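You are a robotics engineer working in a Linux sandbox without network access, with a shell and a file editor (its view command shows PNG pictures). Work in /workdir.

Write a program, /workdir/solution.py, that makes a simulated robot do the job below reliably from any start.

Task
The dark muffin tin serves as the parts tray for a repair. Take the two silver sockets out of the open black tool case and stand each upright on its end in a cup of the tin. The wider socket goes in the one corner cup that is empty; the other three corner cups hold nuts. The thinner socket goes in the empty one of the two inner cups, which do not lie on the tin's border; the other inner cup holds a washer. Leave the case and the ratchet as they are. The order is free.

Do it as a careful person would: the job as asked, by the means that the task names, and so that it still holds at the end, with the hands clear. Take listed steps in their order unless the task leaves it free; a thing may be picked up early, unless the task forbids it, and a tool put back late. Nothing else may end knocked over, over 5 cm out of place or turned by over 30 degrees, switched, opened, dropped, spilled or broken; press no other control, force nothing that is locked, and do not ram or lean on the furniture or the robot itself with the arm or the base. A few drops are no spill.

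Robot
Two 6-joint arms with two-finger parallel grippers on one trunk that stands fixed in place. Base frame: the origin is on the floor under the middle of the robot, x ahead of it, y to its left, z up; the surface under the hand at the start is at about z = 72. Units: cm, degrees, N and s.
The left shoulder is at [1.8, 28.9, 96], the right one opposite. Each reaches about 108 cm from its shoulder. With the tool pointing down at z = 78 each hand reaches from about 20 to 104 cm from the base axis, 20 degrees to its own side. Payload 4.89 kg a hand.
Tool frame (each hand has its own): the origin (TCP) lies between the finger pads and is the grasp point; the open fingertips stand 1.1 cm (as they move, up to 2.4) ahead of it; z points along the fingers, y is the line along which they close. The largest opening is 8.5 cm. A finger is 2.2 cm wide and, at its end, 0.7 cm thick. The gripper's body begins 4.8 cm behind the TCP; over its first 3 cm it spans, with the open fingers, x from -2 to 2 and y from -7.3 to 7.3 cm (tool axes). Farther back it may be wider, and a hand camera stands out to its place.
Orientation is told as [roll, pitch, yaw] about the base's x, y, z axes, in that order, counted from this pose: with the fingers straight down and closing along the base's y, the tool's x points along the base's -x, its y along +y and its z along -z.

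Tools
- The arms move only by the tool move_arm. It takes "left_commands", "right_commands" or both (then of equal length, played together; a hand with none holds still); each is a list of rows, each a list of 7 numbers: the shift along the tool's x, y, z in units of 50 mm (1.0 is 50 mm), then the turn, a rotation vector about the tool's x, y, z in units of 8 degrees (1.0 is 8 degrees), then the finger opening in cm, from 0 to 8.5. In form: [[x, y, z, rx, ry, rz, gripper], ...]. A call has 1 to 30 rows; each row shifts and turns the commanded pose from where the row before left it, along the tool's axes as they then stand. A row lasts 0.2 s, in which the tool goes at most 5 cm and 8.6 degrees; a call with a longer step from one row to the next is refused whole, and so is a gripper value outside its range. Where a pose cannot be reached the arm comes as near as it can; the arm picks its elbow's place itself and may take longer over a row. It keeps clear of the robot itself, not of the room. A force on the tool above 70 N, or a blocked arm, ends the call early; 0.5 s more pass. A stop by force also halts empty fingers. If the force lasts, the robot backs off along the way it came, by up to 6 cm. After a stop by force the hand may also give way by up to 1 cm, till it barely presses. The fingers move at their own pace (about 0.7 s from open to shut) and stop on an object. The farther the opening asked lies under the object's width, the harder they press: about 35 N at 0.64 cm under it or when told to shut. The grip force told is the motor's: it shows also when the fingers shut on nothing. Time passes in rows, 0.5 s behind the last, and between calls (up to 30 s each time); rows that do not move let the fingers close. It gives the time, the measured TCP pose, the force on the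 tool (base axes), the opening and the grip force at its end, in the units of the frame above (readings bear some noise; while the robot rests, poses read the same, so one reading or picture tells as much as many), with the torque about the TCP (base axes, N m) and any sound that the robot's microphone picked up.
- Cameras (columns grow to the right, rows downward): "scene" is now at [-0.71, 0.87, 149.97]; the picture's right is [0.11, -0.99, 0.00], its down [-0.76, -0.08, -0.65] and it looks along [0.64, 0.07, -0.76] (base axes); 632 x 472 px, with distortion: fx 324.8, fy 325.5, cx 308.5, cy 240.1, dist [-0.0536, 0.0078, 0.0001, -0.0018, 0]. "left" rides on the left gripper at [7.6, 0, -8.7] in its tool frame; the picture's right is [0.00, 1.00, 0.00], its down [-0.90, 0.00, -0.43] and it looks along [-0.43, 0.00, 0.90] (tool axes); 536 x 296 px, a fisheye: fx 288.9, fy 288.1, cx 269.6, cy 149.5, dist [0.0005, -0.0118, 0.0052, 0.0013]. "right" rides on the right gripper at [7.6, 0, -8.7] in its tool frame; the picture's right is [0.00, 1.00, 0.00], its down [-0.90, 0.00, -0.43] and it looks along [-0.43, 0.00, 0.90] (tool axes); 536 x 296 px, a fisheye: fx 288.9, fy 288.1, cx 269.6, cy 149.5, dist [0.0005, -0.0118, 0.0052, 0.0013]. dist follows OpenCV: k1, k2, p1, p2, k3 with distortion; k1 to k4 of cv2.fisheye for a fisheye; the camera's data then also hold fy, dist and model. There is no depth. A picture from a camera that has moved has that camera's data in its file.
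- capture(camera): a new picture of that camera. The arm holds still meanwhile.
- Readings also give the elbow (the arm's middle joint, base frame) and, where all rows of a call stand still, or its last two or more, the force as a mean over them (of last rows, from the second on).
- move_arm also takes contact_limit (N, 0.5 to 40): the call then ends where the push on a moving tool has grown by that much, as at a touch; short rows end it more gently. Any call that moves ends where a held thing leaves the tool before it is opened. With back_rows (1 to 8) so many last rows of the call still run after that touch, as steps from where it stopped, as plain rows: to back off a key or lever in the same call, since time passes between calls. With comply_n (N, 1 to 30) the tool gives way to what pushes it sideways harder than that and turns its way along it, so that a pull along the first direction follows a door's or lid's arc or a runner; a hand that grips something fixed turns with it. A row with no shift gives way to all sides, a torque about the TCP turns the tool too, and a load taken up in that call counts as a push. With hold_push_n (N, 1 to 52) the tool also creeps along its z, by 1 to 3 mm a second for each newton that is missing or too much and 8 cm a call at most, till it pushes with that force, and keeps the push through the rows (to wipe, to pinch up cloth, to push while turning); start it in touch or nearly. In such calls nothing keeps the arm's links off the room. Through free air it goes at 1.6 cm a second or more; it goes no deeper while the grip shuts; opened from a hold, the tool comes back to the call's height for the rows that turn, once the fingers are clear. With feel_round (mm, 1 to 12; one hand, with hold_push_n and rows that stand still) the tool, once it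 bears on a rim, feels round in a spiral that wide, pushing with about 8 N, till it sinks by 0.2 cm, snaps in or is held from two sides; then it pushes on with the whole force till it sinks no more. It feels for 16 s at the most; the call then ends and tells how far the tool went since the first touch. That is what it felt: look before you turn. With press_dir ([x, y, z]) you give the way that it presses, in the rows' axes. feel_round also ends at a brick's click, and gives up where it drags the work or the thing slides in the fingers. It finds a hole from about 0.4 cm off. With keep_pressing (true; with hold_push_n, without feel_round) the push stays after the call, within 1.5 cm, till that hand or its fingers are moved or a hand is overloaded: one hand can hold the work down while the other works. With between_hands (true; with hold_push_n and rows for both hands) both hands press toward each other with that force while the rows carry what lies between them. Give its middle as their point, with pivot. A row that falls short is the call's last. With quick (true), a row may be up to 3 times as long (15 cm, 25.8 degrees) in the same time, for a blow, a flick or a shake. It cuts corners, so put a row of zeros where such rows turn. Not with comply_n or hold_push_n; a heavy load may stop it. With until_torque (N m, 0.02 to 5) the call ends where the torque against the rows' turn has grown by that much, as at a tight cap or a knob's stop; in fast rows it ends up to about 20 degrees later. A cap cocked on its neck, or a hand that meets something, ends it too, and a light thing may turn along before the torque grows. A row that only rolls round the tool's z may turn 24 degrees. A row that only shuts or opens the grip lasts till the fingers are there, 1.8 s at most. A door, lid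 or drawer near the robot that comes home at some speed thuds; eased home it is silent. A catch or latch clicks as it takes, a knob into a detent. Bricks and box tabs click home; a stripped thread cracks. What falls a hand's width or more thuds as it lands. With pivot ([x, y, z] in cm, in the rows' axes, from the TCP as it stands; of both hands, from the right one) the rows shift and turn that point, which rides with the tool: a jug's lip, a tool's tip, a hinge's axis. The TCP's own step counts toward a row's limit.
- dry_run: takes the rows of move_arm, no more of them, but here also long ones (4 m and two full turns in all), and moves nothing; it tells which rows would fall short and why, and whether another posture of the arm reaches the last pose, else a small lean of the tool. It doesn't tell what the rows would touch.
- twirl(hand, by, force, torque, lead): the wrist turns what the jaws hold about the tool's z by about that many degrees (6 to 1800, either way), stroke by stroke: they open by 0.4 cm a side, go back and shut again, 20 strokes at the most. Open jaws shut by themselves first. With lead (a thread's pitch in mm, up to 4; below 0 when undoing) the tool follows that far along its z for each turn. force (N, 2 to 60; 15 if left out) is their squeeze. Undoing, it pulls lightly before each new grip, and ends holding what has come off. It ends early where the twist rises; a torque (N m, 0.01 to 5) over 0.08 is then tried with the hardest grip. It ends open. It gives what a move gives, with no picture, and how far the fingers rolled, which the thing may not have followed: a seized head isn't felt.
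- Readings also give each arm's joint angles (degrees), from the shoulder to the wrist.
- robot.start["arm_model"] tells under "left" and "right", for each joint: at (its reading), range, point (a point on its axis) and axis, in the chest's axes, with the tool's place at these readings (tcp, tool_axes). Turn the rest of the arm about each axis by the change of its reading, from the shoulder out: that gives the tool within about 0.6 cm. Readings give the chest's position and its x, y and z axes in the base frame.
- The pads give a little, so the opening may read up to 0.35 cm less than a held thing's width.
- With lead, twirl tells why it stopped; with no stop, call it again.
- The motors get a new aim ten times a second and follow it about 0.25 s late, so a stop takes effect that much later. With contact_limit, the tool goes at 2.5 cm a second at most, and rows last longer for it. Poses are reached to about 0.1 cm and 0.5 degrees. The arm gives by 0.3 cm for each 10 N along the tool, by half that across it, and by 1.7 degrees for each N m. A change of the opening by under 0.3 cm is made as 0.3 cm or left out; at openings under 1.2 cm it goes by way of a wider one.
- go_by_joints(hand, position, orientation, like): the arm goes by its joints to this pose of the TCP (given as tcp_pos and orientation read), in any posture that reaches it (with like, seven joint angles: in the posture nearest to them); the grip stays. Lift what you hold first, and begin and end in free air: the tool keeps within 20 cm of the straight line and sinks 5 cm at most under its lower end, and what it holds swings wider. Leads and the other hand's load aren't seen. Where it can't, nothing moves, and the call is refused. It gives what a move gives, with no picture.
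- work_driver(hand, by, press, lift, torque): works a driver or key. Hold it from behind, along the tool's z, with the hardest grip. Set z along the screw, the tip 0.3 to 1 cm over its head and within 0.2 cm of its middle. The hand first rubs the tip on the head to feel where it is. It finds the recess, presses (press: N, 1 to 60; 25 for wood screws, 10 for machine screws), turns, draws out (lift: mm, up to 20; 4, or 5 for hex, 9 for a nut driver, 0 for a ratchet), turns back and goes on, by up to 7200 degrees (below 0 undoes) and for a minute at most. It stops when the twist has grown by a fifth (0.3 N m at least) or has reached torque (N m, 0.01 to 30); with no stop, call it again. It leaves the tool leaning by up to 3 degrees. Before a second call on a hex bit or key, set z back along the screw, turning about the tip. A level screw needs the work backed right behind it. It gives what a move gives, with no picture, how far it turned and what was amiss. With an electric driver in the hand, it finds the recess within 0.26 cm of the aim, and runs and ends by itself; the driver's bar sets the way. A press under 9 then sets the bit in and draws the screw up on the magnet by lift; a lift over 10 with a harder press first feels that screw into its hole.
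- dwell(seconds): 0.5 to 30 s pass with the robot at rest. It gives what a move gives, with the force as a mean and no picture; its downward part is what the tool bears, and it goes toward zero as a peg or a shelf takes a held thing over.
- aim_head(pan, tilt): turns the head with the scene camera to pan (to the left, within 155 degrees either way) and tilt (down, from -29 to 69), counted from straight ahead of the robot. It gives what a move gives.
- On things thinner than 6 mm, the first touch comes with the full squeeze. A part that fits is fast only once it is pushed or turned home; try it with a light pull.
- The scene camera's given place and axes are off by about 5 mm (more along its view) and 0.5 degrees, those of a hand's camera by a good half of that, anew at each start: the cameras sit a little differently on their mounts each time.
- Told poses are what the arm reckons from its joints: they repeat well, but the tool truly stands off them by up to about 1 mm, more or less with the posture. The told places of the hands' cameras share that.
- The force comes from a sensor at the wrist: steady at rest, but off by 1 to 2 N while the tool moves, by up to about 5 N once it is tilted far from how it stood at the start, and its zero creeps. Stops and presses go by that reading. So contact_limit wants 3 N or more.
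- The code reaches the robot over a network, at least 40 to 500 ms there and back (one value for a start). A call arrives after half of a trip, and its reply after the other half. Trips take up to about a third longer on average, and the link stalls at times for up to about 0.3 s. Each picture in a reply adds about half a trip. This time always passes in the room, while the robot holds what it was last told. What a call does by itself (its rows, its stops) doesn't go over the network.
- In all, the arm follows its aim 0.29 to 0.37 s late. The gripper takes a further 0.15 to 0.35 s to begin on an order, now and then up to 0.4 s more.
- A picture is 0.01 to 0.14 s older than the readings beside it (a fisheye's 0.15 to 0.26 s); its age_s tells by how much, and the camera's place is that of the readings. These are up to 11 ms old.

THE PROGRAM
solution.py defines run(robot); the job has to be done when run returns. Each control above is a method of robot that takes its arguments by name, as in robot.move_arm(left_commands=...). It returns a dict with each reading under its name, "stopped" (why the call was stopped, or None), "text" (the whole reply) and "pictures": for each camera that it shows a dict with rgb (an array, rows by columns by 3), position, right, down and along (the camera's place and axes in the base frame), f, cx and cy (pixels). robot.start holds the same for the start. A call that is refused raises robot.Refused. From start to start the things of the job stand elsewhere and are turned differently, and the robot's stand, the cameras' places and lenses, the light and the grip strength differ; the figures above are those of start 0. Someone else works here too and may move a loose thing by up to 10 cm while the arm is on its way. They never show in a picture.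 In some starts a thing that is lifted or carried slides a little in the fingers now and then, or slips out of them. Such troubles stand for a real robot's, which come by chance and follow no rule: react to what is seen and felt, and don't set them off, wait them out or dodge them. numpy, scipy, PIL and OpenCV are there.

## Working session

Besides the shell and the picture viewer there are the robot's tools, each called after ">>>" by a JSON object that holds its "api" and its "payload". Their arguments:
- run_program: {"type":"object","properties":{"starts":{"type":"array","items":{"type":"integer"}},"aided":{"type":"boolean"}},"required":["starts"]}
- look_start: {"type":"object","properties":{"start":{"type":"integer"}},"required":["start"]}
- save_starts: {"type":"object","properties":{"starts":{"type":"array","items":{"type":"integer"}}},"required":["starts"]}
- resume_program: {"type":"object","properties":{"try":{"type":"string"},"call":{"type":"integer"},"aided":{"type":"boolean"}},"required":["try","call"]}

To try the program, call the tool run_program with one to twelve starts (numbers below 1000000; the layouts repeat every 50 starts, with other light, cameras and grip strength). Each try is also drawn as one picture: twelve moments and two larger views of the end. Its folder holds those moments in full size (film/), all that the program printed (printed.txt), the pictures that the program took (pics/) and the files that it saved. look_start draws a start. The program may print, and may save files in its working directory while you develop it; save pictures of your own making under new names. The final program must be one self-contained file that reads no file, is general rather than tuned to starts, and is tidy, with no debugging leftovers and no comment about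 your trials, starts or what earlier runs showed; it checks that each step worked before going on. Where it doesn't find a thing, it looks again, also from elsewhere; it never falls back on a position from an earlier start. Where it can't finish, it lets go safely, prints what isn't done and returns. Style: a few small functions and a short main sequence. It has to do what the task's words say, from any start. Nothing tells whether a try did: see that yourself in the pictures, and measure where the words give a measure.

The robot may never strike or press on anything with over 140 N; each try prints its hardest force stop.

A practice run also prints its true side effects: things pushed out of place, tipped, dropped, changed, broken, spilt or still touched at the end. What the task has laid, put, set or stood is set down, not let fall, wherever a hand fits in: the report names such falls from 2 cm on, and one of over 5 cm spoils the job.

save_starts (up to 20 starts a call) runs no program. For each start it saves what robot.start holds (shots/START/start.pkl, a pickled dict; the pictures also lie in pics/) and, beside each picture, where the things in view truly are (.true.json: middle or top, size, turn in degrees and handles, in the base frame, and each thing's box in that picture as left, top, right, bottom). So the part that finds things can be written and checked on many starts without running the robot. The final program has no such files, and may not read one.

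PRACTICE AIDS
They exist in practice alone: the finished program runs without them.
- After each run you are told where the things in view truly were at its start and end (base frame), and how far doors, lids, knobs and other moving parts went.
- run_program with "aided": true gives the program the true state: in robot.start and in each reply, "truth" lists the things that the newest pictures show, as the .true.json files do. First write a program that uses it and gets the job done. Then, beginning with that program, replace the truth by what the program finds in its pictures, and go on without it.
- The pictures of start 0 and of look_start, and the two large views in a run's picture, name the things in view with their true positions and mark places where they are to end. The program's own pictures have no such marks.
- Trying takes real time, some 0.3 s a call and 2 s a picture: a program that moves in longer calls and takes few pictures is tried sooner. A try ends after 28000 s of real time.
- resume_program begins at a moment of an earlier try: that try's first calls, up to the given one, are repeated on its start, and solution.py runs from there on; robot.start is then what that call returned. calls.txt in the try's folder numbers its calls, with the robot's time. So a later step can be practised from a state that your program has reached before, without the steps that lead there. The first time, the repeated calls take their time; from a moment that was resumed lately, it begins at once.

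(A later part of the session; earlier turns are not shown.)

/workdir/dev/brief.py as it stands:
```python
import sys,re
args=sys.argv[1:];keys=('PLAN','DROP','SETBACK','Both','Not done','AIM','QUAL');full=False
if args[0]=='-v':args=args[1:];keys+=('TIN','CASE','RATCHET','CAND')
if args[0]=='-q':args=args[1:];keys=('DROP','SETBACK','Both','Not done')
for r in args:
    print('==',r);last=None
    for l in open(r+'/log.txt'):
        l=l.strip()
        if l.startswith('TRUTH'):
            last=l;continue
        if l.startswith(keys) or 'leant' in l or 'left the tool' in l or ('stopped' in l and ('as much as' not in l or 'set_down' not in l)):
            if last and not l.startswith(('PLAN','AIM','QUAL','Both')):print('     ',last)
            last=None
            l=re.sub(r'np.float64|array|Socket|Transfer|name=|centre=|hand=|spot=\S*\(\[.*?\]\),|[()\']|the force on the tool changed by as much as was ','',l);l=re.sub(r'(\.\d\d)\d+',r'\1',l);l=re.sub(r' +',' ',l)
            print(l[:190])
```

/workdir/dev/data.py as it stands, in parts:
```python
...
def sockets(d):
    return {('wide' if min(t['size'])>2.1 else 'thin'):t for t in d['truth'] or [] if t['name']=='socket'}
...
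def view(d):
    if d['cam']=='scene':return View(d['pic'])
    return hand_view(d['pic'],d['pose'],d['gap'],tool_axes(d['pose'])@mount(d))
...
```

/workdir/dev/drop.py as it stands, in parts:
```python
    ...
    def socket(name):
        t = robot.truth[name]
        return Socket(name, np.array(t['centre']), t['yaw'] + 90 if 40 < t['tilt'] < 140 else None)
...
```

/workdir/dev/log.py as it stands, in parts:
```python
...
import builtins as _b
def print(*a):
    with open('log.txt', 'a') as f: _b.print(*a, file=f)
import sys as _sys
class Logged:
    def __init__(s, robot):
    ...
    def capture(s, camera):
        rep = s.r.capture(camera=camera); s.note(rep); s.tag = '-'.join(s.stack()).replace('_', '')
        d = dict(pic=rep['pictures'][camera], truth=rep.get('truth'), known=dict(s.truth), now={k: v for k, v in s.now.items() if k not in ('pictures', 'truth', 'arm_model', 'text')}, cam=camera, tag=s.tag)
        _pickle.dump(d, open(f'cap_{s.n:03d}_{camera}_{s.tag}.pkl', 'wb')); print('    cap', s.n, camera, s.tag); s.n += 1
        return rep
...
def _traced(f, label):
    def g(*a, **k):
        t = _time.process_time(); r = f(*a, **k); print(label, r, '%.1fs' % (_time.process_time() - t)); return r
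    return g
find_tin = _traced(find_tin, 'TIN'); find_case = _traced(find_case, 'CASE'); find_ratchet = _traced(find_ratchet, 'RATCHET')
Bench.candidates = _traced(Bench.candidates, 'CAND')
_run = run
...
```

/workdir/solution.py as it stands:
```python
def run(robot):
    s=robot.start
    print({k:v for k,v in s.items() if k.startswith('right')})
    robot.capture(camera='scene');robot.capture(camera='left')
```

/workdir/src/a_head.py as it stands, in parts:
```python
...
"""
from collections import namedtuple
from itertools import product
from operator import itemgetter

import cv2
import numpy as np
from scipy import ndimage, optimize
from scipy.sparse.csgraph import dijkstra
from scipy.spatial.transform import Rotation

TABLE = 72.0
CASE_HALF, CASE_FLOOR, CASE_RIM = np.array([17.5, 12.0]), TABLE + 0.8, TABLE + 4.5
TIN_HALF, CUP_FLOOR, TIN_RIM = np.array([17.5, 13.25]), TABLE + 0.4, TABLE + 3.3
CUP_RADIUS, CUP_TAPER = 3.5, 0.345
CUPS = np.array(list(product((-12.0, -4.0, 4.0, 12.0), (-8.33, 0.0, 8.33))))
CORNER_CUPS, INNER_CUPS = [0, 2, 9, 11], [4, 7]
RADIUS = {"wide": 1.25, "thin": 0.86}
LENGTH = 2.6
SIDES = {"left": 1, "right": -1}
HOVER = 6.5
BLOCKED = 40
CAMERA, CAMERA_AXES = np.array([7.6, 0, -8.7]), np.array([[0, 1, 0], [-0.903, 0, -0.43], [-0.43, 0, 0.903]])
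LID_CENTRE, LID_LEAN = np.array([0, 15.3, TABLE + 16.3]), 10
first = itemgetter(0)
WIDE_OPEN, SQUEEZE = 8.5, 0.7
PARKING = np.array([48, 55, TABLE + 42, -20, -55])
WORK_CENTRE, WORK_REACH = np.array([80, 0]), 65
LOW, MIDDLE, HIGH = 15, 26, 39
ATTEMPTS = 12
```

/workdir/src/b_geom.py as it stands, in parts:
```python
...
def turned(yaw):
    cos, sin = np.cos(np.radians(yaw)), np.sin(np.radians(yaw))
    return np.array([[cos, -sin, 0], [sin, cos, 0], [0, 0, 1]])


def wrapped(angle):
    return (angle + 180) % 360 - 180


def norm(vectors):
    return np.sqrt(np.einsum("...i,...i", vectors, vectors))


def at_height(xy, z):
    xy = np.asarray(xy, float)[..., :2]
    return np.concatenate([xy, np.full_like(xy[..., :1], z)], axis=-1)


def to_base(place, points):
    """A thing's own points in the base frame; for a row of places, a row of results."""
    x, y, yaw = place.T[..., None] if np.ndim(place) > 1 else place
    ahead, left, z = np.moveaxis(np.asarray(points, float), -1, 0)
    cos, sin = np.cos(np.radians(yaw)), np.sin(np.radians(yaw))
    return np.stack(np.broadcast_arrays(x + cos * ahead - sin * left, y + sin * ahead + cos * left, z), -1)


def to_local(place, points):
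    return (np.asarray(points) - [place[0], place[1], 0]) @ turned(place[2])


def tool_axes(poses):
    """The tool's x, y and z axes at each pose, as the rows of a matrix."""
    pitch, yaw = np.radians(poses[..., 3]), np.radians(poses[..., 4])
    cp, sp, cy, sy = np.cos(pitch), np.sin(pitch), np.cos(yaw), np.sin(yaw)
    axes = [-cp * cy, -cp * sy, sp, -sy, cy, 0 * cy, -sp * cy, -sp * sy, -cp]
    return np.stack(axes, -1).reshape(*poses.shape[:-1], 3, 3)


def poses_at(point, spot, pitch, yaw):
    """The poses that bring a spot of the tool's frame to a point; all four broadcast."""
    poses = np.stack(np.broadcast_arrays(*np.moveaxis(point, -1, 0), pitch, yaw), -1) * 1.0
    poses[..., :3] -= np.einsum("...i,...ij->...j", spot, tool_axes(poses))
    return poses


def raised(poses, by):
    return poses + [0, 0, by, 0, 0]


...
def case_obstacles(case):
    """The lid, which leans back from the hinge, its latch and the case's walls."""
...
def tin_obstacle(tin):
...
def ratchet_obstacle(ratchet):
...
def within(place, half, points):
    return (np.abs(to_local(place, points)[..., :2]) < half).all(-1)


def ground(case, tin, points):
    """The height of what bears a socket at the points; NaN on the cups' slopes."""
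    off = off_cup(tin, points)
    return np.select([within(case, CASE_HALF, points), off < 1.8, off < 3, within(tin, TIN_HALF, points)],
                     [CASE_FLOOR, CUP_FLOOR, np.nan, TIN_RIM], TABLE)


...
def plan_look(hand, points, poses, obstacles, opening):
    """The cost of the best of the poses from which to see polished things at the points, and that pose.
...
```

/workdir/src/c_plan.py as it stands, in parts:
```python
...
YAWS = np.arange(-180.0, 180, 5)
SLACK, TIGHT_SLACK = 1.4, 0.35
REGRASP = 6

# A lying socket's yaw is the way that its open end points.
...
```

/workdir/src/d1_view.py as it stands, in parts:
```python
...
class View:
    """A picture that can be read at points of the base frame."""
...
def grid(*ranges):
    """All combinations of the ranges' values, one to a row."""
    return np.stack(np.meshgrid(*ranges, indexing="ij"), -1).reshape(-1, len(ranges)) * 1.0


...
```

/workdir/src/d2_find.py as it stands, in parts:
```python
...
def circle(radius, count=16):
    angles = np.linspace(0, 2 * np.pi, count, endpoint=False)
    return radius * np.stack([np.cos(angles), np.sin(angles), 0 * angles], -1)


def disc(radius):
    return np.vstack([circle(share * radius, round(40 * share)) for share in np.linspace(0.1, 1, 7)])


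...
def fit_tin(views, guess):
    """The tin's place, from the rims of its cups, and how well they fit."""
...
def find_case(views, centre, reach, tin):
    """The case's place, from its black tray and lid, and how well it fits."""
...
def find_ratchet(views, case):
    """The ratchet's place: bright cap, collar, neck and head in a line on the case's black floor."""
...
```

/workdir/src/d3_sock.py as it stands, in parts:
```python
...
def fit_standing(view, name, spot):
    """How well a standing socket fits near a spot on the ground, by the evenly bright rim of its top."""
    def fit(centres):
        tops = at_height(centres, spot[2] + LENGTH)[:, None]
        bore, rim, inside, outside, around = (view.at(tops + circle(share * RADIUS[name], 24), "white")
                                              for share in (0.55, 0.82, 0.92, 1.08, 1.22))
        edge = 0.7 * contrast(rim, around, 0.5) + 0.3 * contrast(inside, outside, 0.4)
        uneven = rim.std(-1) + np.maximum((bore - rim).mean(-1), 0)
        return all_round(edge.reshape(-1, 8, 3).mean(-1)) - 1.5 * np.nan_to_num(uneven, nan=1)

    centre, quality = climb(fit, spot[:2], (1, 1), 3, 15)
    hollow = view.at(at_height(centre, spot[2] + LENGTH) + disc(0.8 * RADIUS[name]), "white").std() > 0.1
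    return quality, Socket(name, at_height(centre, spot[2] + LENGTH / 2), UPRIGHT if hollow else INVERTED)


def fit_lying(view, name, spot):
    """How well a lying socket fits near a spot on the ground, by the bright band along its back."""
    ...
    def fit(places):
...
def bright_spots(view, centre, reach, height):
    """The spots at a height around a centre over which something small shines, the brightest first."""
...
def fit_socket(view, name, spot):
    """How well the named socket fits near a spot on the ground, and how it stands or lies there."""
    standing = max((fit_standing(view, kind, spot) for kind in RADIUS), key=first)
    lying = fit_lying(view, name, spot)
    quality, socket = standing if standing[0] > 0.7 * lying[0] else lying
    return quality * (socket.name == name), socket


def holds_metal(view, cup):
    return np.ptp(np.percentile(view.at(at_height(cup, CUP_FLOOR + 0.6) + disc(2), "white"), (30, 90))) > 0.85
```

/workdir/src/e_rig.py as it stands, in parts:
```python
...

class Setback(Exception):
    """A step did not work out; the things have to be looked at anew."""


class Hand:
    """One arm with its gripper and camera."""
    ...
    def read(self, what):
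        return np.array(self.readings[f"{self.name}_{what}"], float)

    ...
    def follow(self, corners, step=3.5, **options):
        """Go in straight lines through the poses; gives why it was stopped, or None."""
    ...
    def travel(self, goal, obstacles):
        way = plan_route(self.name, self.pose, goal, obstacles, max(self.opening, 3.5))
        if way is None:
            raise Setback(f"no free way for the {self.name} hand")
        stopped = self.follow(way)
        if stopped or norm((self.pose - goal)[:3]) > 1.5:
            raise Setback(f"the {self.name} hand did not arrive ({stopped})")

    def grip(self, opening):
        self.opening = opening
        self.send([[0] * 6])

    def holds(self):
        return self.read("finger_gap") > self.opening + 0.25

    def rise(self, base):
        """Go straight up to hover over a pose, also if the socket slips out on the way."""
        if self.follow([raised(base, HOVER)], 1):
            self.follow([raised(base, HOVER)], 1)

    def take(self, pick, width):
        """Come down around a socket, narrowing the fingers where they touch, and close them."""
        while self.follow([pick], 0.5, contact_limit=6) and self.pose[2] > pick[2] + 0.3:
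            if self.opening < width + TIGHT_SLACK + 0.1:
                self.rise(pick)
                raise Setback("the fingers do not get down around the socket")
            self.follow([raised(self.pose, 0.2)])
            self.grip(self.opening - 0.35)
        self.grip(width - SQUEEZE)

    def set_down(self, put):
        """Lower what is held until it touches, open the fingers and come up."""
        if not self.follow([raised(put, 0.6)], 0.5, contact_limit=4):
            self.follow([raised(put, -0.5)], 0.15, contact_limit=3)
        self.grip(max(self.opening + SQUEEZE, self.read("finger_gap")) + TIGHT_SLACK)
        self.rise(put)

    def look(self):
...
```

View /workdir/dev/v.png

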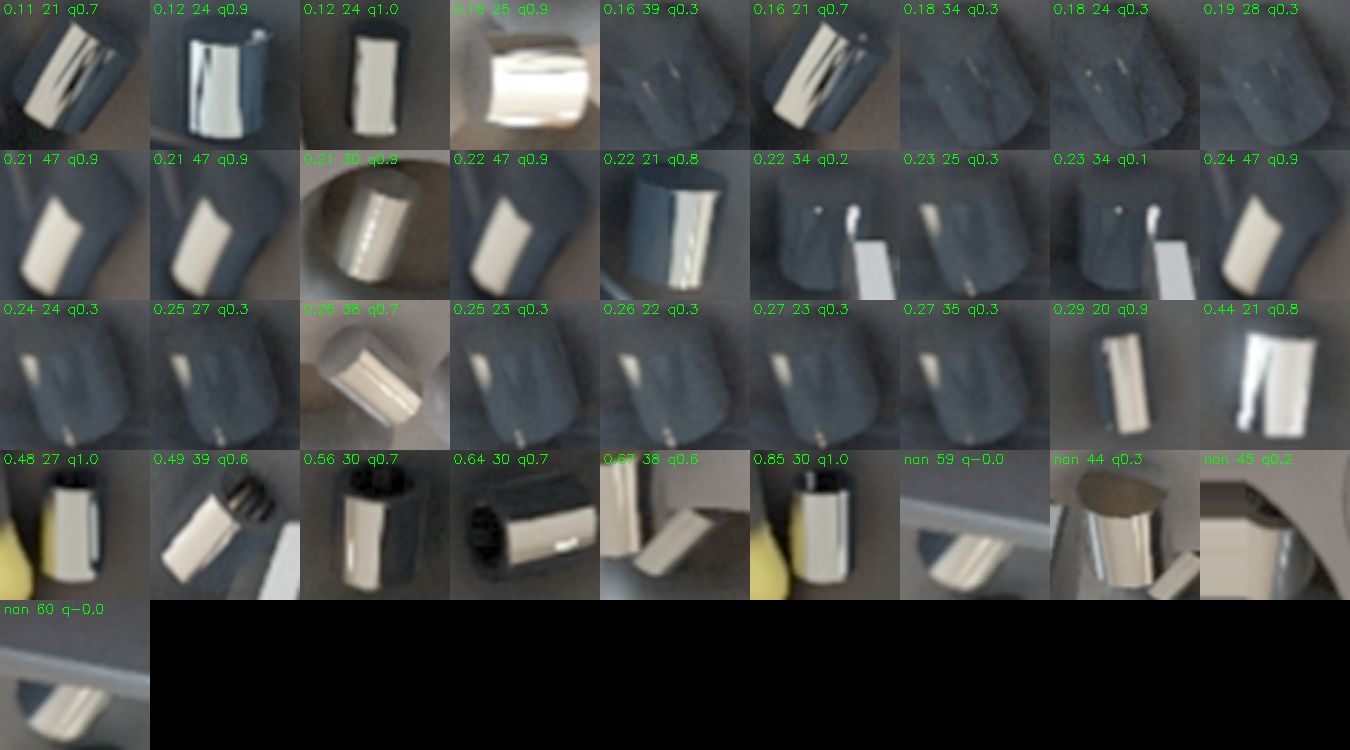

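```bash
cd /workdir && python - <<'E'
p='src/d3_sock.py';s=open(p).read()
s=s.replace('"white").std() > 0.1','"white").std() > 0.2')
s=s.replace('''def holds_metal(''','''def shows_bore(view, socket):
    """Whether the end of a lying socket to which its yaw points has a dark hole."""
    face = disc(0.9 * RADIUS[socket.name])[:, ::-1] + [LENGTH / 2, 0, 0]
    face = face[face[:, 2] < 0.4 * RADIUS[socket.name]] @ turned(socket.yaw).T
    return np.ptp(np.percentile(view.at(socket.centre + face, "white"), (12, 70))) > 0.38


def holds_metal(''')
open(p,'w').write(s)

p='src/a_head.py';s=open(p).read()
s=s[:s.index('from collections')]+'''from collections import namedtuple
from contextlib import suppress
from itertools import product
from operator import itemgetter

import cv2
import numpy as np
from scipy import ndimage
from scipy.sparse.csgraph import dijkstra
from scipy.spatial.transform import Rotation

# The things
TABLE = 72.0
CASE_HALF, CASE_FLOOR, CASE_RIM = np.array([17.5, 12.0]), TABLE + 0.8, TABLE + 4.5
LID_CENTRE, LID_LEAN = np.array([0, 15.3, TABLE + 16.3]), 10
TIN_HALF, CUP_FLOOR, TIN_RIM = np.array([17.5, 13.25]), TABLE + 0.4, TABLE + 3.3
CUP_RADIUS, CUP_TAPER = 3.5, 0.345
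CUPS = np.array(list(product((-12.0, -4.0, 4.0, 12.0), (-8.33, 0.0, 8.33))))
CORNER_CUPS, INNER_CUPS = [0, 2, 9, 11], [4, 7]
RADIUS, LENGTH = {"wide": 1.25, "thin": 0.86}, 2.6

# The robot
SIDES = {"left": 1, "right": -1}
CAMERA = np.array([7.6, 0, -8.7])
CAMERA_AXES = np.array([[0, 1, 0], [-0.903, 0, -0.43], [-0.43, 0, 0.903]])
WORK_CENTRE, WORK_REACH = np.array([80, 0, TABLE]), 65
PARKING = np.array([48, 55, TABLE + 42, -20, -55])

# The way of working
WIDE_OPEN, CUP_OPENING, SQUEEZE = 8.5, 4.5, 0.7
SLACK, TIGHT_SLACK = 1.4, 0.35
HOVER, LOW, MIDDLE, HIGH = 6.5, 15, 26, 39
BLOCKED, REGRASP = 40, 6
ROUNDS = 16

first = itemgetter(0)
'''
open(p,'w').write(s)
p='src/c_plan.py';s=open(p).read()
s=s.replace('''SLACK, TIGHT_SLACK = 1.4, 0.35
REGRASP = 6
''','')
open(p,'w').write(s)
E
grep -n "optimize" src/*.py; cat runs/012_start28/printed.txt | head -20; cat runs/010_start12/log.txt | grep -c cap; python dev/brief.py -q runs/010_start28 | head -40
```

```text
{'right_tcp_pos': [100.7, 7.92, 77.06], 'right_orientation': [0.6, 55.9, -144.6], 'right_force': [-0.8, -0.1, 1.5], 'right_mean force': [-0.61, -0.19, 1.6], 'right_ft_torque': [-0.11, 0.17, -0.01], 'right_finger_gap': 3.95, 'right_grip_force': 0.0, 'right_joint angles': [17.4, 97.5, 0.0, 4.6, 156.6, 75.7, 169.7], 'right_elbow': [46.01, -28.8, 90.51], "right joints allow a turn about the tool's z of": [0.0, -340.0]}
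88
== runs/010_start28
83.4 [move, pick_up, take] r 15 [100.7, 7.91, 77.06] [0.6, 55.9, -144.6] F [-0.8, -0.1, 1.5] gap 3.95 0.1 [the right forearm leant on something, up to 59 N, hardest press of base, trunk or a
      TRUTH wide [102.1, 9.1, 74.1] -12.0 tilt 0
85.0 [pick_up, take, grip] r 1 [100.72, 7.96, 77.19] [0.7, 56.2, -144.5] F [-1.1, 0.1, 3.1] gap 2.17 17.1 [the right forearm leant on something, up to 61 N, hardest press of base, trunk or a
      TRUTH wide [102.3, 9.1, 74.1] -11.0 tilt 0
86.6 [move, pick_up, rise] r 7 [100.37, 7.88, 80.03] [-0.9, 54.0, -145.8] F [-0.6, 0.0, 1.4] gap 0.68 0.1 [the right forearm leant on something, up to 57 N, hardest press of base, trunk or a
      TRUTH wide [102.7, 7.9, 74.1] -25.0 tilt 0
SETBACK the wide socket is not in the fingers
163.0 [move, pick_up, take] l 15 [100.94, 7.19, 75.39] [0.0, 55.2, -154.7] F [-2.2, 0.1, 0.1] gap 3.88 0.0 [the left forearm leant on something, up to 5 N, hardest press of base, trunk or ar
      TRUTH ratchet [87.1, 2.3, 74.4] -12.0 tilt 0
165.7 [move, pick_up, rise] l 9 [100.98, 7.26, 79.18] [0.1, 55.3, -154.6] F [-2.6, 0.2, -0.6] gap 1.75 0.1 [hardest press of base, trunk or arm so far: 61 N, stopped in row 5 left hand: the 
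      TRUTH wide [102.8, 8.1, 74.1] -21.0 tilt 0
SETBACK the wide socket is not in the fingers
SETBACK no hand can get at the wide socket
SETBACK no hand can get at the wide socket
SETBACK no hand can get at the wide socket
447.6 [move, pick_up, take] l 16 [101.12, 7.46, 75.52] [0.2, 49.8, -154.9] F [-2.8, 0.3, -0.4] gap 3.88 0.0 [the left forearm leant on something, up to 6 N, hardest press of base, trunk or a
      TRUTH wide [71.8, -22.0, 73.7] 28.0 tilt 0
548.2 [move, pick_up, rise] r 9 [83.3, 13.27, 81.88] [-0.3, -15.1, 65.1] F [-0.2, 0.7, 0.3] gap 0.99 0.1 [hardest press of base, trunk or arm so far: 61 N, stopped in row 7 right hand: the h
      TRUTH thin [85.2, 12.9, 73.6] 61.0 tilt 90
SETBACK the thin socket is not in the fingers
      TRUTH thin [91.7, 4.6, 73.6] -115.0 tilt 90
SETBACK the thin socket is not where it should be
684.1 [move, pick_up, take] r 16 [90.58, 4.99, 76.15] [0.2, -35.1, -23.0] F [0.1, 2.1, 2.7] gap 3.19 0.1 [hardest press of base, trunk or arm so far: 61 N, "stopped in row 15 right hand: ask
688.1 [move, pick_up, take] r 4 [90.61, 4.92, 76.13] [-0.6, -34.8, -22.6] F [0.0, 0.7, 2.5] gap 2.81 0.1 [hardest press of base, trunk or arm so far: 61 N, "stopped in row 4 right hand: aske
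692.5 [move, pick_up, take] r 4 [90.58, 5.0, 75.92] [0.3, -35.3, -23.1] F [-0.2, 1.3, 1.5] gap 2.39 0.0 [hardest press of base, trunk or arm so far: 61 N, "stopped in row 4 right hand: asked
      TRUTH thin [91.7, 4.4, 73.6] -112.0 tilt 90
700.2 [move, pick_up, rise] r 9 [90.56, 4.86, 81.77] [-0.3, -35.1, -22.6] F [-0.4, 0.6, 1.0] gap 0.99 0.0 [hardest press of base, trunk or arm so far: 61 N, stopped in row 7 right hand: the 
      TRUTH thin [86.2, 5.5, 73.6] 63.0 tilt 90
SETBACK the thin socket is not in the fingers
755.2 [move, pick_up, take] r 16 [85.25, 5.88, 77.31] [0.2, -30.0, -26.7] F [-0.2, 0.8, 2.8] gap 3.08 0.0 [hardest press of base, trunk or arm so far: 61 N, "stopped in row 13 right hand: as
759.4 [move, pick_up, take] r 6 [85.27, 5.9, 77.28] [0.3, -30.0, -27.2] F [0.0, 1.6, 2.3] gap 2.81 0.0 [hardest press of base, trunk or arm so far: 61 N, "stopped in row 3 right hand: asked;
763.6 [move, pick_up, take] r 6 [85.25, 5.83, 77.07] [0.3, -29.9, -27.2] F [-0.2, 1.3, 1.1] gap 2.39 0.0 [hardest press of base, trunk or arm so far: 61 N, "stopped in row 4 right hand: aske
768.0 [move, pick_up, take] r 6 [85.25, 5.88, 76.76] [0.0, -29.9, -27.1] F [-0.3, 1.0, 1.0] gap 2.09 0.1 [hardest press of base, trunk or arm so far: 61 N, "stopped in row 4 right hand: aske
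SETBACK the fingers do not get down around the socket
805.9 [move, pick_up, take] r 16 [85.33, 5.81, 77.29] [0.2, -29.8, -28.0] F [0.3, 2.0, 2.3] gap 3.08 0.0 [hardest press of base, trunk or arm so far: 61 N, "stopped in row 13 right hand: ask
810.1 [move, pick_up, take] r 6 [85.33, 5.83, 77.14] [0.2, -29.8, -28.0] F [-0.3, 0.3, 1.0] gap 2.81 0.1 [hardest press of base, trunk or arm so far: 61 N, "stopped in row 3 right hand: aske
814.5 [move, pick_up, take] r 6 [85.3, 5.78, 76.9] [-0.2, -30.2, -28.2] F [-0.4, 0.6, 0.9] gap 2.39 0.1 [hardest press of base, trunk or arm so far: 61 N, "stopped in row 4 right hand: asked
818.9 [move, pick_up, take] r 6 [85.29, 5.81, 76.58] [-0.2, -30.2, -27.6] F [0.1, 0.2, 1.6] gap 2.09 0.1 [hardest press of base, trunk or arm so far: 61 N, "stopped in row 4 right hand: aske
SETBACK the fingers do not get down around the socket
```

```bash
cd /workdir && cat > src/d4_bench.py <<'E'


# ---------------------------------------------------------------- what is known of the table

class Setback(Exception):
    """A step did not work out; the things have to be looked at anew."""


class Bench:
    """Where the things were last seen, and the cup that each socket belongs in."""

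    def __init__(self):
        self.case = self.tin = self.ratchet = None
        self.sockets, self.goals = {}, {}

    def cups(self, numbers):
        """Where the middle of a socket is that stands in each of these cups."""
        return to_base(self.tin, at_height(CUPS[numbers], CUP_FLOOR + LENGTH / 2))

    def is_home(self, name):
        socket = self.sockets.get(name)
        return bool(socket) and socket.posture == UPRIGHT and norm(socket.centre - self.cups(self.goals[name])) < 1.7

    def obstacles(self, but=None):
        """All that is known to be in the way, and the table behind the tin, where things may be stacked."""
        if self.case is None:
            return []
        things = case_obstacles(self.case) + [tin_obstacle(self.tin), box(self.tin, (0, 29.5, TABLE), (19, 13, 12))]
        if self.ratchet is not None:
            things.append(ratchet_obstacle(self.ratchet))
        return things + [box(np.zeros(3), socket.centre, (1, 1, 1.3))
                         for socket in self.sockets.values() if socket.name != but]

    def room(self, points, but):
        return np.min([obstacle(points) for obstacle in self.obstacles(but)], 0)

    def cup_around(self, socket):
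        """The middle, at the socket's height, of the cup that it is in, or None."""
        cup = min(at_height(self.cups(slice(None)), socket.centre[2]), key=lambda cup: norm(cup - socket.centre))
        return cup if norm(cup - socket.centre) < 2.5 else None

    def aim_for(self, socket):
        """Within a cup the fingers only fit in the middle, and gather the socket there."""
        cup = self.cup_around(socket)
        return socket if cup is None else socket._replace(centre=cup)

    def plan(self, socket):
        """The socket's next transfer."""
        cup = self.cups(self.goals[socket.name])
        rests = to_base(self.case, grid(np.linspace(-13.5, 13.5, 7), (-8, -4, 0, 4), CASE_FLOOR + LENGTH / 2))
        rests = rests[self.room(rests, socket.name) > 2.2]
        transfer = plan_transfer(self.aim_for(socket), cup, rests, self.obstacles(socket.name))
        if transfer.cost == np.inf or self.room(cup, socket.name) < 2.2:
            raise Setback(f"no hand can bring the {socket.name} socket to its cup")
        return transfer

    def lookouts(self):
        """Where to search, and from what height: the case and the tin, around them, and the case from close by."""
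        halves = [to_base(place, [x, 0, CASE_RIM]) for place in (self.case, self.tin) for x in (-9, 9)]
        around = at_height((self.case + self.tin) / 2, CASE_RIM) + circle(28, 6)
        nooks = to_base(self.case, grid((-13, 0, 13), (8, -8), CASE_RIM))
        return [*product([*halves, *around], [MIDDLE]), *product(nooks, [LOW])]

    def is_other_thing(self, view, socket):
        """Whether what looks like this socket is some other known thing, or lies behind one."""
        sight = view.position - socket.centre - [0, 0, 1]

        def hides(points):
            return (norm(np.cross(np.reshape(points, (-1, 3)) - view.position, sight)) < 1.5 * norm(sight)).any()

        filled = [cup for cup in CORNER_CUPS + INNER_CUPS if cup not in self.goals.values()]
        return (ratchet_obstacle(self.ratchet)(socket.centre) < 0.3
                or not self.room(view.position - np.linspace(0, 0.85, 30)[:, None] * sight, socket.name).all()
                or hides([other.centre + [0, 0, 1] for other in self.sockets.values() if other.name != socket.name])
                or socket.posture != LYING and hides(at_height(self.cups(filled), CUP_FLOOR + 0.6)))

    def candidates(self, view, name, centre, reach, least):
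        """What looks like the named socket around a centre, the likeliest first."""
        found = []
        for height in (CUP_FLOOR, TIN_RIM):
            for spot in bright_spots(view, centre, reach, height):
                spot = at_height(spot, ground(self.case, self.tin, spot))
                if abs(spot[2] - height) < 1:
                    found.append(fit_socket(view, name, spot))
        found.sort(key=lambda fit: 0.2 * (fit[1].posture == LYING) - fit[0])
        return [socket for quality, socket in found if quality > least and not self.is_other_thing(view, socket)]

    def recognise(self, view, name, centre):
        """Note the socket as a close view shows it, at or around where it should be."""
        self.sockets.pop(name, None)
        for socket in self.candidates(view, name, centre, 12, 0.6):
            return self.sockets.setdefault(name, socket)
        raise Setback(f"the {name} socket is not where it should be")
E
python - <<'E'
p='/workdir/src/e_rig.py';s=open(p).read()
s=s.replace('''class Setback(Exception):
    """A step did not work out; the things have to be looked at anew."""


''','')
open(p,'w').write(s)
E
cat > src/f_job.py <<'E'


# ---------------------------------------------------------------- looking around

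class Scout:
    """Carries the hands' cameras about and keeps the bench up to date."""

    def __init__(self, robot):
        self.robot, self.bench, self.rng = robot, Bench(), np.random.default_rng(0)
        self.hands = {name: Hand(robot, name) for name in SIDES}
        robot.aim_head(pan=0, tilt=45)
        for hand in self.hands.values():
            hand.follow([raised(hand.pose, PARKING[2] - hand.pose[2])])

    def park(self, but=None):
        for hand in self.hands.values():
            if hand.name != but and norm((hand.pose - hand.parking)[:3]) > 2:
                hand.travel(hand.parking, self.bench.obstacles())
                hand.opening = WIDE_OPEN

    def look(self, points, poses, names=SIDES):
        """A view of the points, taken by the best of the named hands from the best of the poses."""
        obstacles = self.bench.obstacles()
        cost, pose, name = min(((*plan_look(name, points, poses, obstacles, self.hands[name].opening), name)
                                for name in names), key=first)
        if cost > 2 * BLOCKED:
            raise Setback("there is no place to look from")
        self.park(but=name)
        self.hands[name].travel(pose, obstacles)
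        return self.hands[name].look()

    def look_down(self, points, height):
        """A view of the points from any side, with the TCP at about this height over the table."""
        spread = self.rng.uniform([-0.7, -0.7, 0.88, -15, -100], [0.4, 0.7, 1.12, 35, 100], (800, 5))
        return self.look(points, spread * [height, height, height, 1, 1] + [*np.mean(points, 0)[:2], TABLE, 0, 0])

    def look_past(self, hand, pose, name, centre):
        """The socket as seen from near the pose in which the hand takes or leaves it."""
        poses = pose + self.rng.uniform([-10, -10, 7, -10, -10], [10, 10, 14, 10, 10], (500, 5))
        poses[:, 3] -= pose[3] * self.rng.uniform(0, abs(pose[3]) > 30, 500)
        return self.bench.recognise(self.look([centre + [0, 0, 1]], poses, [hand.name]), name, centre)

    def look_along(self, socket):
        """The lying socket with its yaw toward its open end, from a slanting view of one of its ends."""
        turn, slant, far, pitch, yaw = self.rng.uniform([-20, 32, 18, -15, -180], [20, 42, 27, 35, 180], (1500, 5)).T
        turn[::2] += 180
        ways = Rotation.from_euler("yz", np.column_stack([slant, socket.yaw + turn]), degrees=True).apply([0, 0, 1])
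        room = self.bench.room(socket.centre + np.linspace(2 * ways, 6 * ways, 9), socket.name).min(0)
        poses = poses_at(socket.centre + far[:, None] * ways, CAMERA, pitch, yaw)
        view = self.look([socket.centre], poses[room >= min(np.median(room), 1.5)])
        quality, seen = fit_lying(view, socket.name, socket.centre - [0, 0, RADIUS[socket.name]])
        near = facing(seen if quality > 0.6 else socket, view.position - socket.centre)
        return facing(socket, (view.position - socket.centre) * (1 if shows_bore(view, near) else -1))

    def glance(self):
        """Find the tin and the case roughly, with the head and with the hands high over the table."""
        views = [View(self.robot.capture(camera="scene")["pictures"]["scene"])]
        views += [self.look_down(WORK_CENTRE + [-5, 18 * side, 0] + circle(15, 4), HIGH) for side in SIDES.values()]
        self.bench.tin, _ = find_tin(views, WORK_CENTRE, WORK_REACH)
        self.bench.case, _ = find_case(views, WORK_CENTRE, WORK_REACH, self.bench.tin)

    def survey(self):
        """Find the tin, the case and the ratchet exactly, and the empty cups."""
        bench = self.bench
        self.park()
        if bench.ratchet is None:
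            self.glance()
        over_case = [self.look_down(to_base(bench.case, grid((x - 8, x + 8), (-8, 8), CASE_RIM)), HIGH) for x in (-7, 7)]
        over_tin = self.look_down(bench.cups(CORNER_CUPS + INNER_CUPS), HIGH)
        tin, tin_fit = find_tin([over_tin], bench.tin, 40)
        case, case_fit = find_case([*over_case, over_tin], bench.case, 50, tin)
        ratchet, ratchet_fit = find_ratchet(over_case, case)
        if tin_fit < 0.5 or case_fit < 0.17 or ratchet_fit < 1.15:
            bench.ratchet = None
            raise Setback("the tin, the case and the ratchet are not all to be made out")
        bench.tin, bench.case, bench.ratchet = tin, case, ratchet
        bench.goals = bench.goals or {"wide": self.empty_cup(over_tin, CORNER_CUPS),
                                      "thin": self.empty_cup(over_tin, INNER_CUPS)}

    def empty_cup(self, view, cups):
        places = dict(zip(cups, self.bench.cups(cups)))
        bare = [cup for cup in cups if not holds_metal(view, places[cup])]
        if len(bare) != 1:
            bare = [cup for cup in cups if not holds_metal(self.look_down([places[cup]], LOW), places[cup])]
        if len(bare) != 1:
            raise Setback("it is not clear which cup is empty")
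        return bare[0]

    def examine(self, guess):
        """The socket, if a close look finds it at or around a guess, else None."""
        self.bench.sockets.pop(guess.name, None)
        with suppress(Setback):
            return self.bench.recognise(self.look_down([guess.centre + [0, 0, 1]], LOW), guess.name, guess.centre)

    def find_sockets(self, names):
        """Look for each socket where it was last seen, and then from one lookout after the other."""
        for socket in list(self.bench.sockets.values()):
            self.examine(socket)
        for centre, height in self.bench.lookouts():
            missing = [name for name in names if name not in self.bench.sockets]
            if not missing:
                break
            with suppress(Setback):
                view = self.look_down(centre + circle(0.3 * height, 4), height)
                for name in missing:
                    any(map(self.examine, self.bench.candidates(view, name, centre, 22, 0.35)[:2]))


# ---------------------------------------------------------------- the job

def pick_up(scout, hand, socket, transfer):
    """Look once more, grip the socket and lift it; gives the pose in which it was gripped."""
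    bench = scout.bench
    hand.opening = transfer.width + SLACK if bench.cup_around(socket) is None else CUP_OPENING
    seen = scout.look_past(hand, transfer.pick, socket.name, socket.centre)
    turn = wrapped(2 * (seen.yaw - socket.yaw)) / 2
    if norm(seen.centre - socket.centre) > 0.8 or abs(turn) > 10 or seen.posture != socket.posture:
        raise Setback(f"the {socket.name} socket has moved")
    pick = poses_at(bench.aim_for(seen).centre, transfer.spot, transfer.pick[3], transfer.pick[4] + turn)
    hand.travel(raised(pick, HOVER), bench.obstacles())
    hand.take(pick, transfer.width)
    if not hand.holds():
        raise Setback(f"the {socket.name} socket is not in the fingers")
    return pick


def aim(hand, put, tin):
    """The put pose, corrected by where the hand sees the tin from just above it."""
    if within(tin, TIN_HALF, put[:3]):
        seen, _ = fit_tin([hand.look()], tin)
        shift = to_base(seen, to_local(tin, put[:3])) - put[:3]
        if norm(shift) > 1:
            raise Setback("the tin has moved")
        put = put + [*shift, 0, 0]
        hand.follow([raised(put, HOVER)])
    return put


def move_on(scout, socket):
    """Take the socket one transfer on, or put it back if that fails, and see how it has come to rest."""
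    if socket.posture == LYING:
        socket = scout.look_along(socket)
    transfer = scout.bench.plan(socket)
    hand, obstacles = scout.hands[transfer.hand], scout.bench.obstacles(socket.name)
    pick = pick_up(scout, hand, socket, transfer)
    try:
        hand.travel(raised(transfer.put, HOVER), obstacles)
        hand.set_down(aim(hand, transfer.put, scout.bench.tin))
    finally:
        if hand.holds():
            with suppress(Setback):
                hand.travel(raised(pick, HOVER), obstacles)
            hand.set_down(raised(hand.pose, pick[2] - hand.pose[2]))
    scout.look_past(hand, transfer.put, socket.name, transfer.put[:3] + transfer.spot @ tool_axes(transfer.put))


def bring_home(scout, name):
    if name not in scout.bench.sockets:
        raise Setback(f"the {name} socket is not to be seen")
    for _ in range(5):
        if scout.bench.is_home(name):
            return
        move_on(scout, scout.bench.sockets[name])
    raise Setback(f"the {name} socket does not come to stand in its cup")


def run(robot):
    scout, names = Scout(robot), list(RADIUS)
    for _ in range(ROUNDS):
        try:
            scout.survey()
            scout.find_sockets(names)
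            if all(map(scout.bench.is_home, names)):
                break
            for name in names:
                bring_home(scout, name)
        except (Setback, robot.Refused) as setback:
            print(f"Looking again: {setback}.")
            names.reverse()
    with suppress(Setback, robot.Refused):
        scout.park()
    for name in RADIUS:
        print(f"The {name} socket stands in its cup." if scout.bench.is_home(name) else
              f"Not done: the {name} socket does not stand in its cup.")
E
python - <<'E'
p='/workdir/src/e_rig.py';s=open(p).read()
s=s.replace('''        """Come down around a socket, narrowing the fingers where they touch, and close them."""''','''        """Come down around a socket, narrowing the fingers where they touch, and lift it if it is as wide as told."""''')
s=s.replace('''        self.grip(width - SQUEEZE)
''','''        self.grip(width - SQUEEZE)
        if abs(self.read("finger_gap") - width) > 0.4:
            self.release()
        self.rise(pick)
''')
s=s.replace('''        self.grip(max(self.opening + SQUEEZE, self.read("finger_gap")) + TIGHT_SLACK)
        self.rise(put)
''','''        self.release()
        self.rise(put)
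''')
s=s.replace('''    def holds(self):''','''    def release(self):
        self.grip(max(self.opening + SQUEEZE, self.read("finger_gap")) + TIGHT_SLACK)

    def holds(self):''')
open(p,'w').write(s)
p='/workdir/src/d3_sock.py';s=open(p).read()
s=s.replace('''def shows_bore(''','''def facing(socket, way):
    """The lying socket with its yaw toward that end which points more or less this way."""
    return socket._replace(yaw=socket.yaw + 180 * ((way @ turned(socket.yaw))[0] < 0))


def shows_bore(''')
open(p,'w').write(s)
p='/workdir/dev/log.py';s=open(p).read()
s=s.replace('''def print(*a):
    with open('log.txt', 'a') as f: _b.print(*a, file=f)
''','''def print(*a):
    if str(a[0]).startswith('Looking again'): a = ('SETBACK', a[0][15:])
    with open('log.txt', 'a') as f: _b.print(*a, file=f)
''')
s=s.replace("Bench.candidates = _traced(Bench.candidates, 'CAND')","""Bench.candidates = _traced(Bench.candidates, 'CAND'); shows_bore = _traced(shows_bore, 'BORE')
_pt = plan_transfer
def plan_transfer(socket, *a):
    t = _time.process_time(); r = _pt(socket, *a); print('PLAN', socket, r, '%.1fs' % (_time.process_time() - t)); return r
_aim = aim
def aim(hand, put, tin):
    r = _aim(hand, put, tin); print('AIM', (r - put)[:2]); return r""")
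open(p,'w').write(s)
E
sed -i "s/'Both'/'The '/g" dev/brief.py
cat src/*.py dev/log.py > solution.py; python -c "import solution"; awk 'length>120' src/*.py
```

```text
    return climb(fit, search([(lambda points: -black(points), bright), (black, dark)], case, 24, 0.4)[0], (0.5, 0.5, 4), 3)
        over_case = [self.look_down(to_base(bench.case, grid((x - 8, x + 8), (-8, 8), CASE_RIM)), HIGH) for x in (-7, 7)]
```

>>> {"api": "run_program", "payload": {"starts": [13,16], "aided": true}}

```text
start 13: the program ran to its end; ended at 274 s after 97 calls; force stops 0; side effects: none; picture: runs/013_start13/film.png
truly, at the start (base frame, cm): socket middle [84.7, 16.5, 74.1], turned -34.0 degrees; muffin tin top [61.7, -12.0, 72.4], turned -90.0 degrees; socket middle [68.9, 27.1, 74.1], turned -34.0 degrees; muffin tin top [70.0, -20.0, 72.4], turned -90.0 degrees; tool case middle [69.3, 17.0, 74.2], turned -34.0 degrees; ratchet middle [68.3, 15.5, 74.4], turned -34.0 degrees; tool case lid middle [79.0, 31.5, 88.3], turned to 100.0 degrees (shut 0.0, open 100.0); muffin tin middle [70.0, -24.0, 73.6], turned -90.0 degrees; nut middle [61.7, -36.0, 72.8], turned -90.0 degrees; washer middle [70.0, -28.0, 72.5], turned -90.0 degrees; nut middle [78.3, -12.0, 72.8], turned -90.0 degrees; nut middle [78.3, -36.0, 72.8], turned -90.0 degrees
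truly, at the end (base frame, cm): socket middle [61.7, -11.7, 73.7], turned -60.0 degrees; muffin tin top [61.8, -11.8, 72.4], turned -90.0 degrees; socket middle [69.8, -19.8, 73.7], turned -47.0 degrees; muffin tin top [70.0, -19.9, 72.4], turned -90.0 degrees; tool case middle [69.3, 17.0, 74.2], turned -34.0 degrees; ratchet middle [68.3, 15.5, 74.4], turned -34.0 degrees
truly, parts that move: tool case lid turns from 0 (shut) to 100 (open) degrees: 100 at the start, 100 to 100 on the way, 100 at the end; test page button slides from 0 (shut) to 2 (open) mm: -0 at the start, -0 to -0 on the way, -0 at the end

start 16: the program ran to its end; ended at 251 s after 85 calls; force stops 0; side effects: none; picture: runs/013_start16/film.png
truly, at the start (base frame, cm): muffin tin top [66.7, -22.0, 72.4], turned -90.0 degrees; muffin tin top [75.0, -30.0, 72.4], turned -90.0 degrees; tool case middle [85.2, 7.5, 74.2], turned 85.0 degrees; nut middle [66.7, -46.0, 72.8], turned -90.0 degrees; muffin tin middle [75.0, -34.0, 73.6], turned -90.0 degrees; washer middle [75.0, -38.0, 72.5], turned -90.0 degrees; nut middle [83.3, -22.0, 72.8], turned -90.0 degrees; printer cable middle [72.7, 49.3, 72.3]; nut middle [83.3, -46.0, 72.8], turned -90.0 degrees; tool case lid middle [67.9, 9.2, 88.3], turned to 100.0 degrees (shut 0.0, open 100.0)
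truly, at the end (base frame, cm): socket middle [66.6, -21.7, 73.7], turned 76.0 degrees; muffin tin top [66.7, -22.0, 72.4], turned -90.0 degrees; socket middle [74.8, -30.0, 73.7], turned 84.0 degrees; muffin tin top [75.0, -30.0, 72.4], turned -90.0 degrees; tool case middle [85.2, 7.5, 74.2], turned 85.0 degrees; ratchet middle [87.1, 7.3, 74.4], turned 85.0 degrees
truly, parts that move: tool case lid turns from 0 (shut) to 100 (open) degrees: 100 at the start, 100 to 100 on the way, 100 at the end; test page button slides from 0 (shut) to 2 (open) mm: -0 at the start, -0 to -0 on the way, -0 at the end; paper tray slides from 0 (shut) to 225 (open) mm: 0 at the start, 0 to 0 on the way, 0 at the end; copy button slides from 0 (shut) to 2 (open) mm: -0 at the start, -0 to -0 on the way, -0 at the end; scanner lid turns from 0 (shut) to 80 (open) degrees: -0 at the start, -0 to -0 on the way, -0 at the end
```

```bash
cd /workdir && python dev/brief.py -v runs/013_* | cut -c1-170
```

```text
== runs/013_start13
TIN [ 69.92, -24.17, 270.27], np.float320.79 0.7s
CASE [ 70.46, 18.83, -33.39], np.float320.33 0.4s
TIN [ 69.66, -24.13, 270.27], np.float320.86 0.2s
CASE [ 70.44, 18.89, -33.51], np.float320.35 0.4s
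RATCHET [ 67.83, 15.81, -33.5 ], np.float321.81 0.1s
CAND [wide, [47.74, 15.75, 73.25], posture=lying, yaw=92.0] 0.5s
CAND [] 0.5s
CAND [thin, [68.76, 27.07, 74.1 ], posture=upright, yaw=0] 0.8s
CAND [thin, [68.87, 27.11, 74.1 ], posture=upright, yaw=0] 0.2s
CAND [wide, [84.7 , 16.38, 74.1 ], posture=upright, yaw=0, wide, [80.81, -6.9 , 76.55], posture=lying, yaw=52.0] 0.5s
CAND [wide, [84.7, 16.6, 74.1], posture=upright, yaw=0] 0.2s
PLAN wide, [84.7, 16.6, 74.1], posture=upright, yaw=0 cost=6.21, right, width=2.5, pick=[ 84.15, 16.55, 76.2 , 20. , 185. ], put=[ 60.8, -11.9, 75.8, 20. , 150. ] 5.5s
CAND [wide, [84.77, 16.67, 74.1 ], posture=upright, yaw=0] 0.4s
      TRUTH wide [78.8, 20.3, 74.1] -30.0 tilt 0
SETBACK the wide socket is not in the fingers.
TIN [ 69.75, -24.09, -89.67], np.float320.85 0.2s
CASE [ 70.33, 18.84, -33.24], np.float320.39 0.4s
RATCHET [ 67.81, 15.83, -34. ], np.float321.81 0.1s
CAND [thin, [68.8 , 27.03, 74.1 ], posture=upright, yaw=0] 0.4s
CAND [wide, [78.77, 20.31, 74.1 ], posture=upright, yaw=0] 0.4s
PLAN thin, [68.8 , 27.03, 74.1 ], posture=upright, yaw=0 cost=1.84, right, width=1.72, pick=[ 68.96, 26.6 , 75.98, 20. , -70. ], put=[ 69.89, -20.53, 75.58, 20. , -70. ] 
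CAND [thin, [68.8 , 27.07, 74.1 ], posture=upright, yaw=0] 0.2s
AIM [0.09 0.16]
      TRUTH thin [69.8, -20.0, 73.7] -47.0 tilt 0
CAND [thin, [ 69.66, -19.99, 73.7 ], posture=upright, yaw=0] 0.3s
PLAN wide, [78.77, 20.31, 74.1 ], posture=upright, yaw=0 cost=5.53, right, width=2.5, pick=[ 78.22, 20.26, 76.2 , 20. , 185. ], put=[ 60.88, -11.87, 75.8 , 20. , 150. ] 6
CAND [wide, [78.81, 20.42, 74.1 ], posture=upright, yaw=0] 0.3s
AIM [0.2 0.35]
      TRUTH thin [69.8, -19.8, 73.7] -47.0 tilt 0
CAND [wide, [ 61.82, -11.57, 73.7 ], posture=upright, yaw=0] 0.3s
TIN [ 69.79, -24.07, 269.8 ], np.float320.80 0.2s
CASE [ 70.33, 18.9 , -33.41], np.float320.42 0.6s
RATCHET [ 67.81, 15.89, -33.5 ], np.float321.84 0.1s
CAND [thin, [ 69.73, -19.88, 73.7 ], posture=upright, yaw=0] 0.6s
CAND [wide, [ 61.71, -11.75, 73.7 ], posture=upright, yaw=0] 0.4s
The wide socket stands in its cup.
The thin socket stands in its cup.
== runs/013_start16
TIN [ 74.61, -33.95, -90.12], np.float320.68 0.7s
CASE [82.91, 8.02, 84.75], np.float320.42 0.4s
TIN [ 74.68, -33.75, 269.75], np.float320.84 0.2s
CASE [83.12, 7.58, 84.24], np.float320.26 0.4s
RATCHET [87.12, 7.27, 85.5 ], np.float321.75 0.1s
CAND [wide, [78.5 , 21.23, 74.1 ], posture=upright, yaw=0, wide, [ 95.35, -12.57, 73.25], posture=lying, yaw=-2.0] 0.3s
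CAND [wide, [78.5 , 21.23, 74.1 ], posture=upright, yaw=0] 0.3s
CAND [thin, [76.72, 2.26, 74.1 ], posture=upright, yaw=0, thin, [ 95.69, -12.81, 72.86], posture=lying, yaw=179.0] 0.3s
CAND [thin, [76.47, 2.41, 74.1 ], posture=upright, yaw=0] 0.1s
PLAN wide, [78.5 , 21.23, 74.1 ], posture=upright, yaw=0 cost=17.85, left, width=2.5, pick=[78.96, 21.88, 76.09, 30. , 55. ], put=[79.65, 8.59, 76.09, 30. , 50. ] 2.9s
CAND [wide, [78.47, 21.23, 74.1 ], posture=upright, yaw=0] 0.5s
AIM [0. 0.]
      TRUTH wide [79.1, 8.1, 74.1] 77.0 tilt 0
CAND [wide, [79.21, 7.98, 74.1 ], posture=upright, yaw=0] 0.3s
PLAN wide, [79.21, 7.98, 74.1 ], posture=upright, yaw=0 cost=5.69, right, width=2.5, pick=[ 79.56, 7.56, 76.2 , 20. , -50. ], put=[ 66.75, -22.14, 75.8 , 20. , -50. ] 3.1
CAND [wide, [79.07, 8.12, 74.1 ], posture=upright, yaw=0] 0.3s
AIM [ 0.05 -0.11]
      TRUTH wide [66.5, -21.8, 73.7] 77.0 tilt 0
CAND [wide, [ 66.47, -21.72, 73.7 ], posture=upright, yaw=0] 0.2s
PLAN thin, [76.47, 2.41, 74.1 ], posture=upright, yaw=0 cost=2.48, right, width=1.72, pick=[ 76.94, 2.07, 75.94, 25. , -35. ], put=[ 75.17, -30.08, 75.54, 25. , -35. ] 2.
CAND [thin, [76.47, 2.37, 74.1 ], posture=upright, yaw=0] 0.4s
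AIM [ 0.11 -0.18]
      TRUTH thin [74.8, -30.0, 73.7] 84.0 tilt 1
CAND [thin, [ 74.7 , -29.93, 73.7 ], posture=upright, yaw=0] 0.2s
TIN [ 74.8 , -34.2 , 269.68], np.float320.76 0.2s
CASE [83.07, 7.7 , 84.66], np.float320.36 0.6s
RATCHET [87.13, 7.46, 86.5 ], np.float321.54 0.1s
CAND [wide, [ 66.47, -21.65, 73.7 ], posture=upright, yaw=0] 0.3s
CAND [thin, [ 74.7, -29.9, 73.7], posture=upright, yaw=0] 0.5s
The wide socket stands in its cup.
The thin socket stands in its cup.
```

```bash
cd /workdir && cat src/*.py > solution.py && cp solution.py /tmp/clean_014.py
```

```text
(no output)
```

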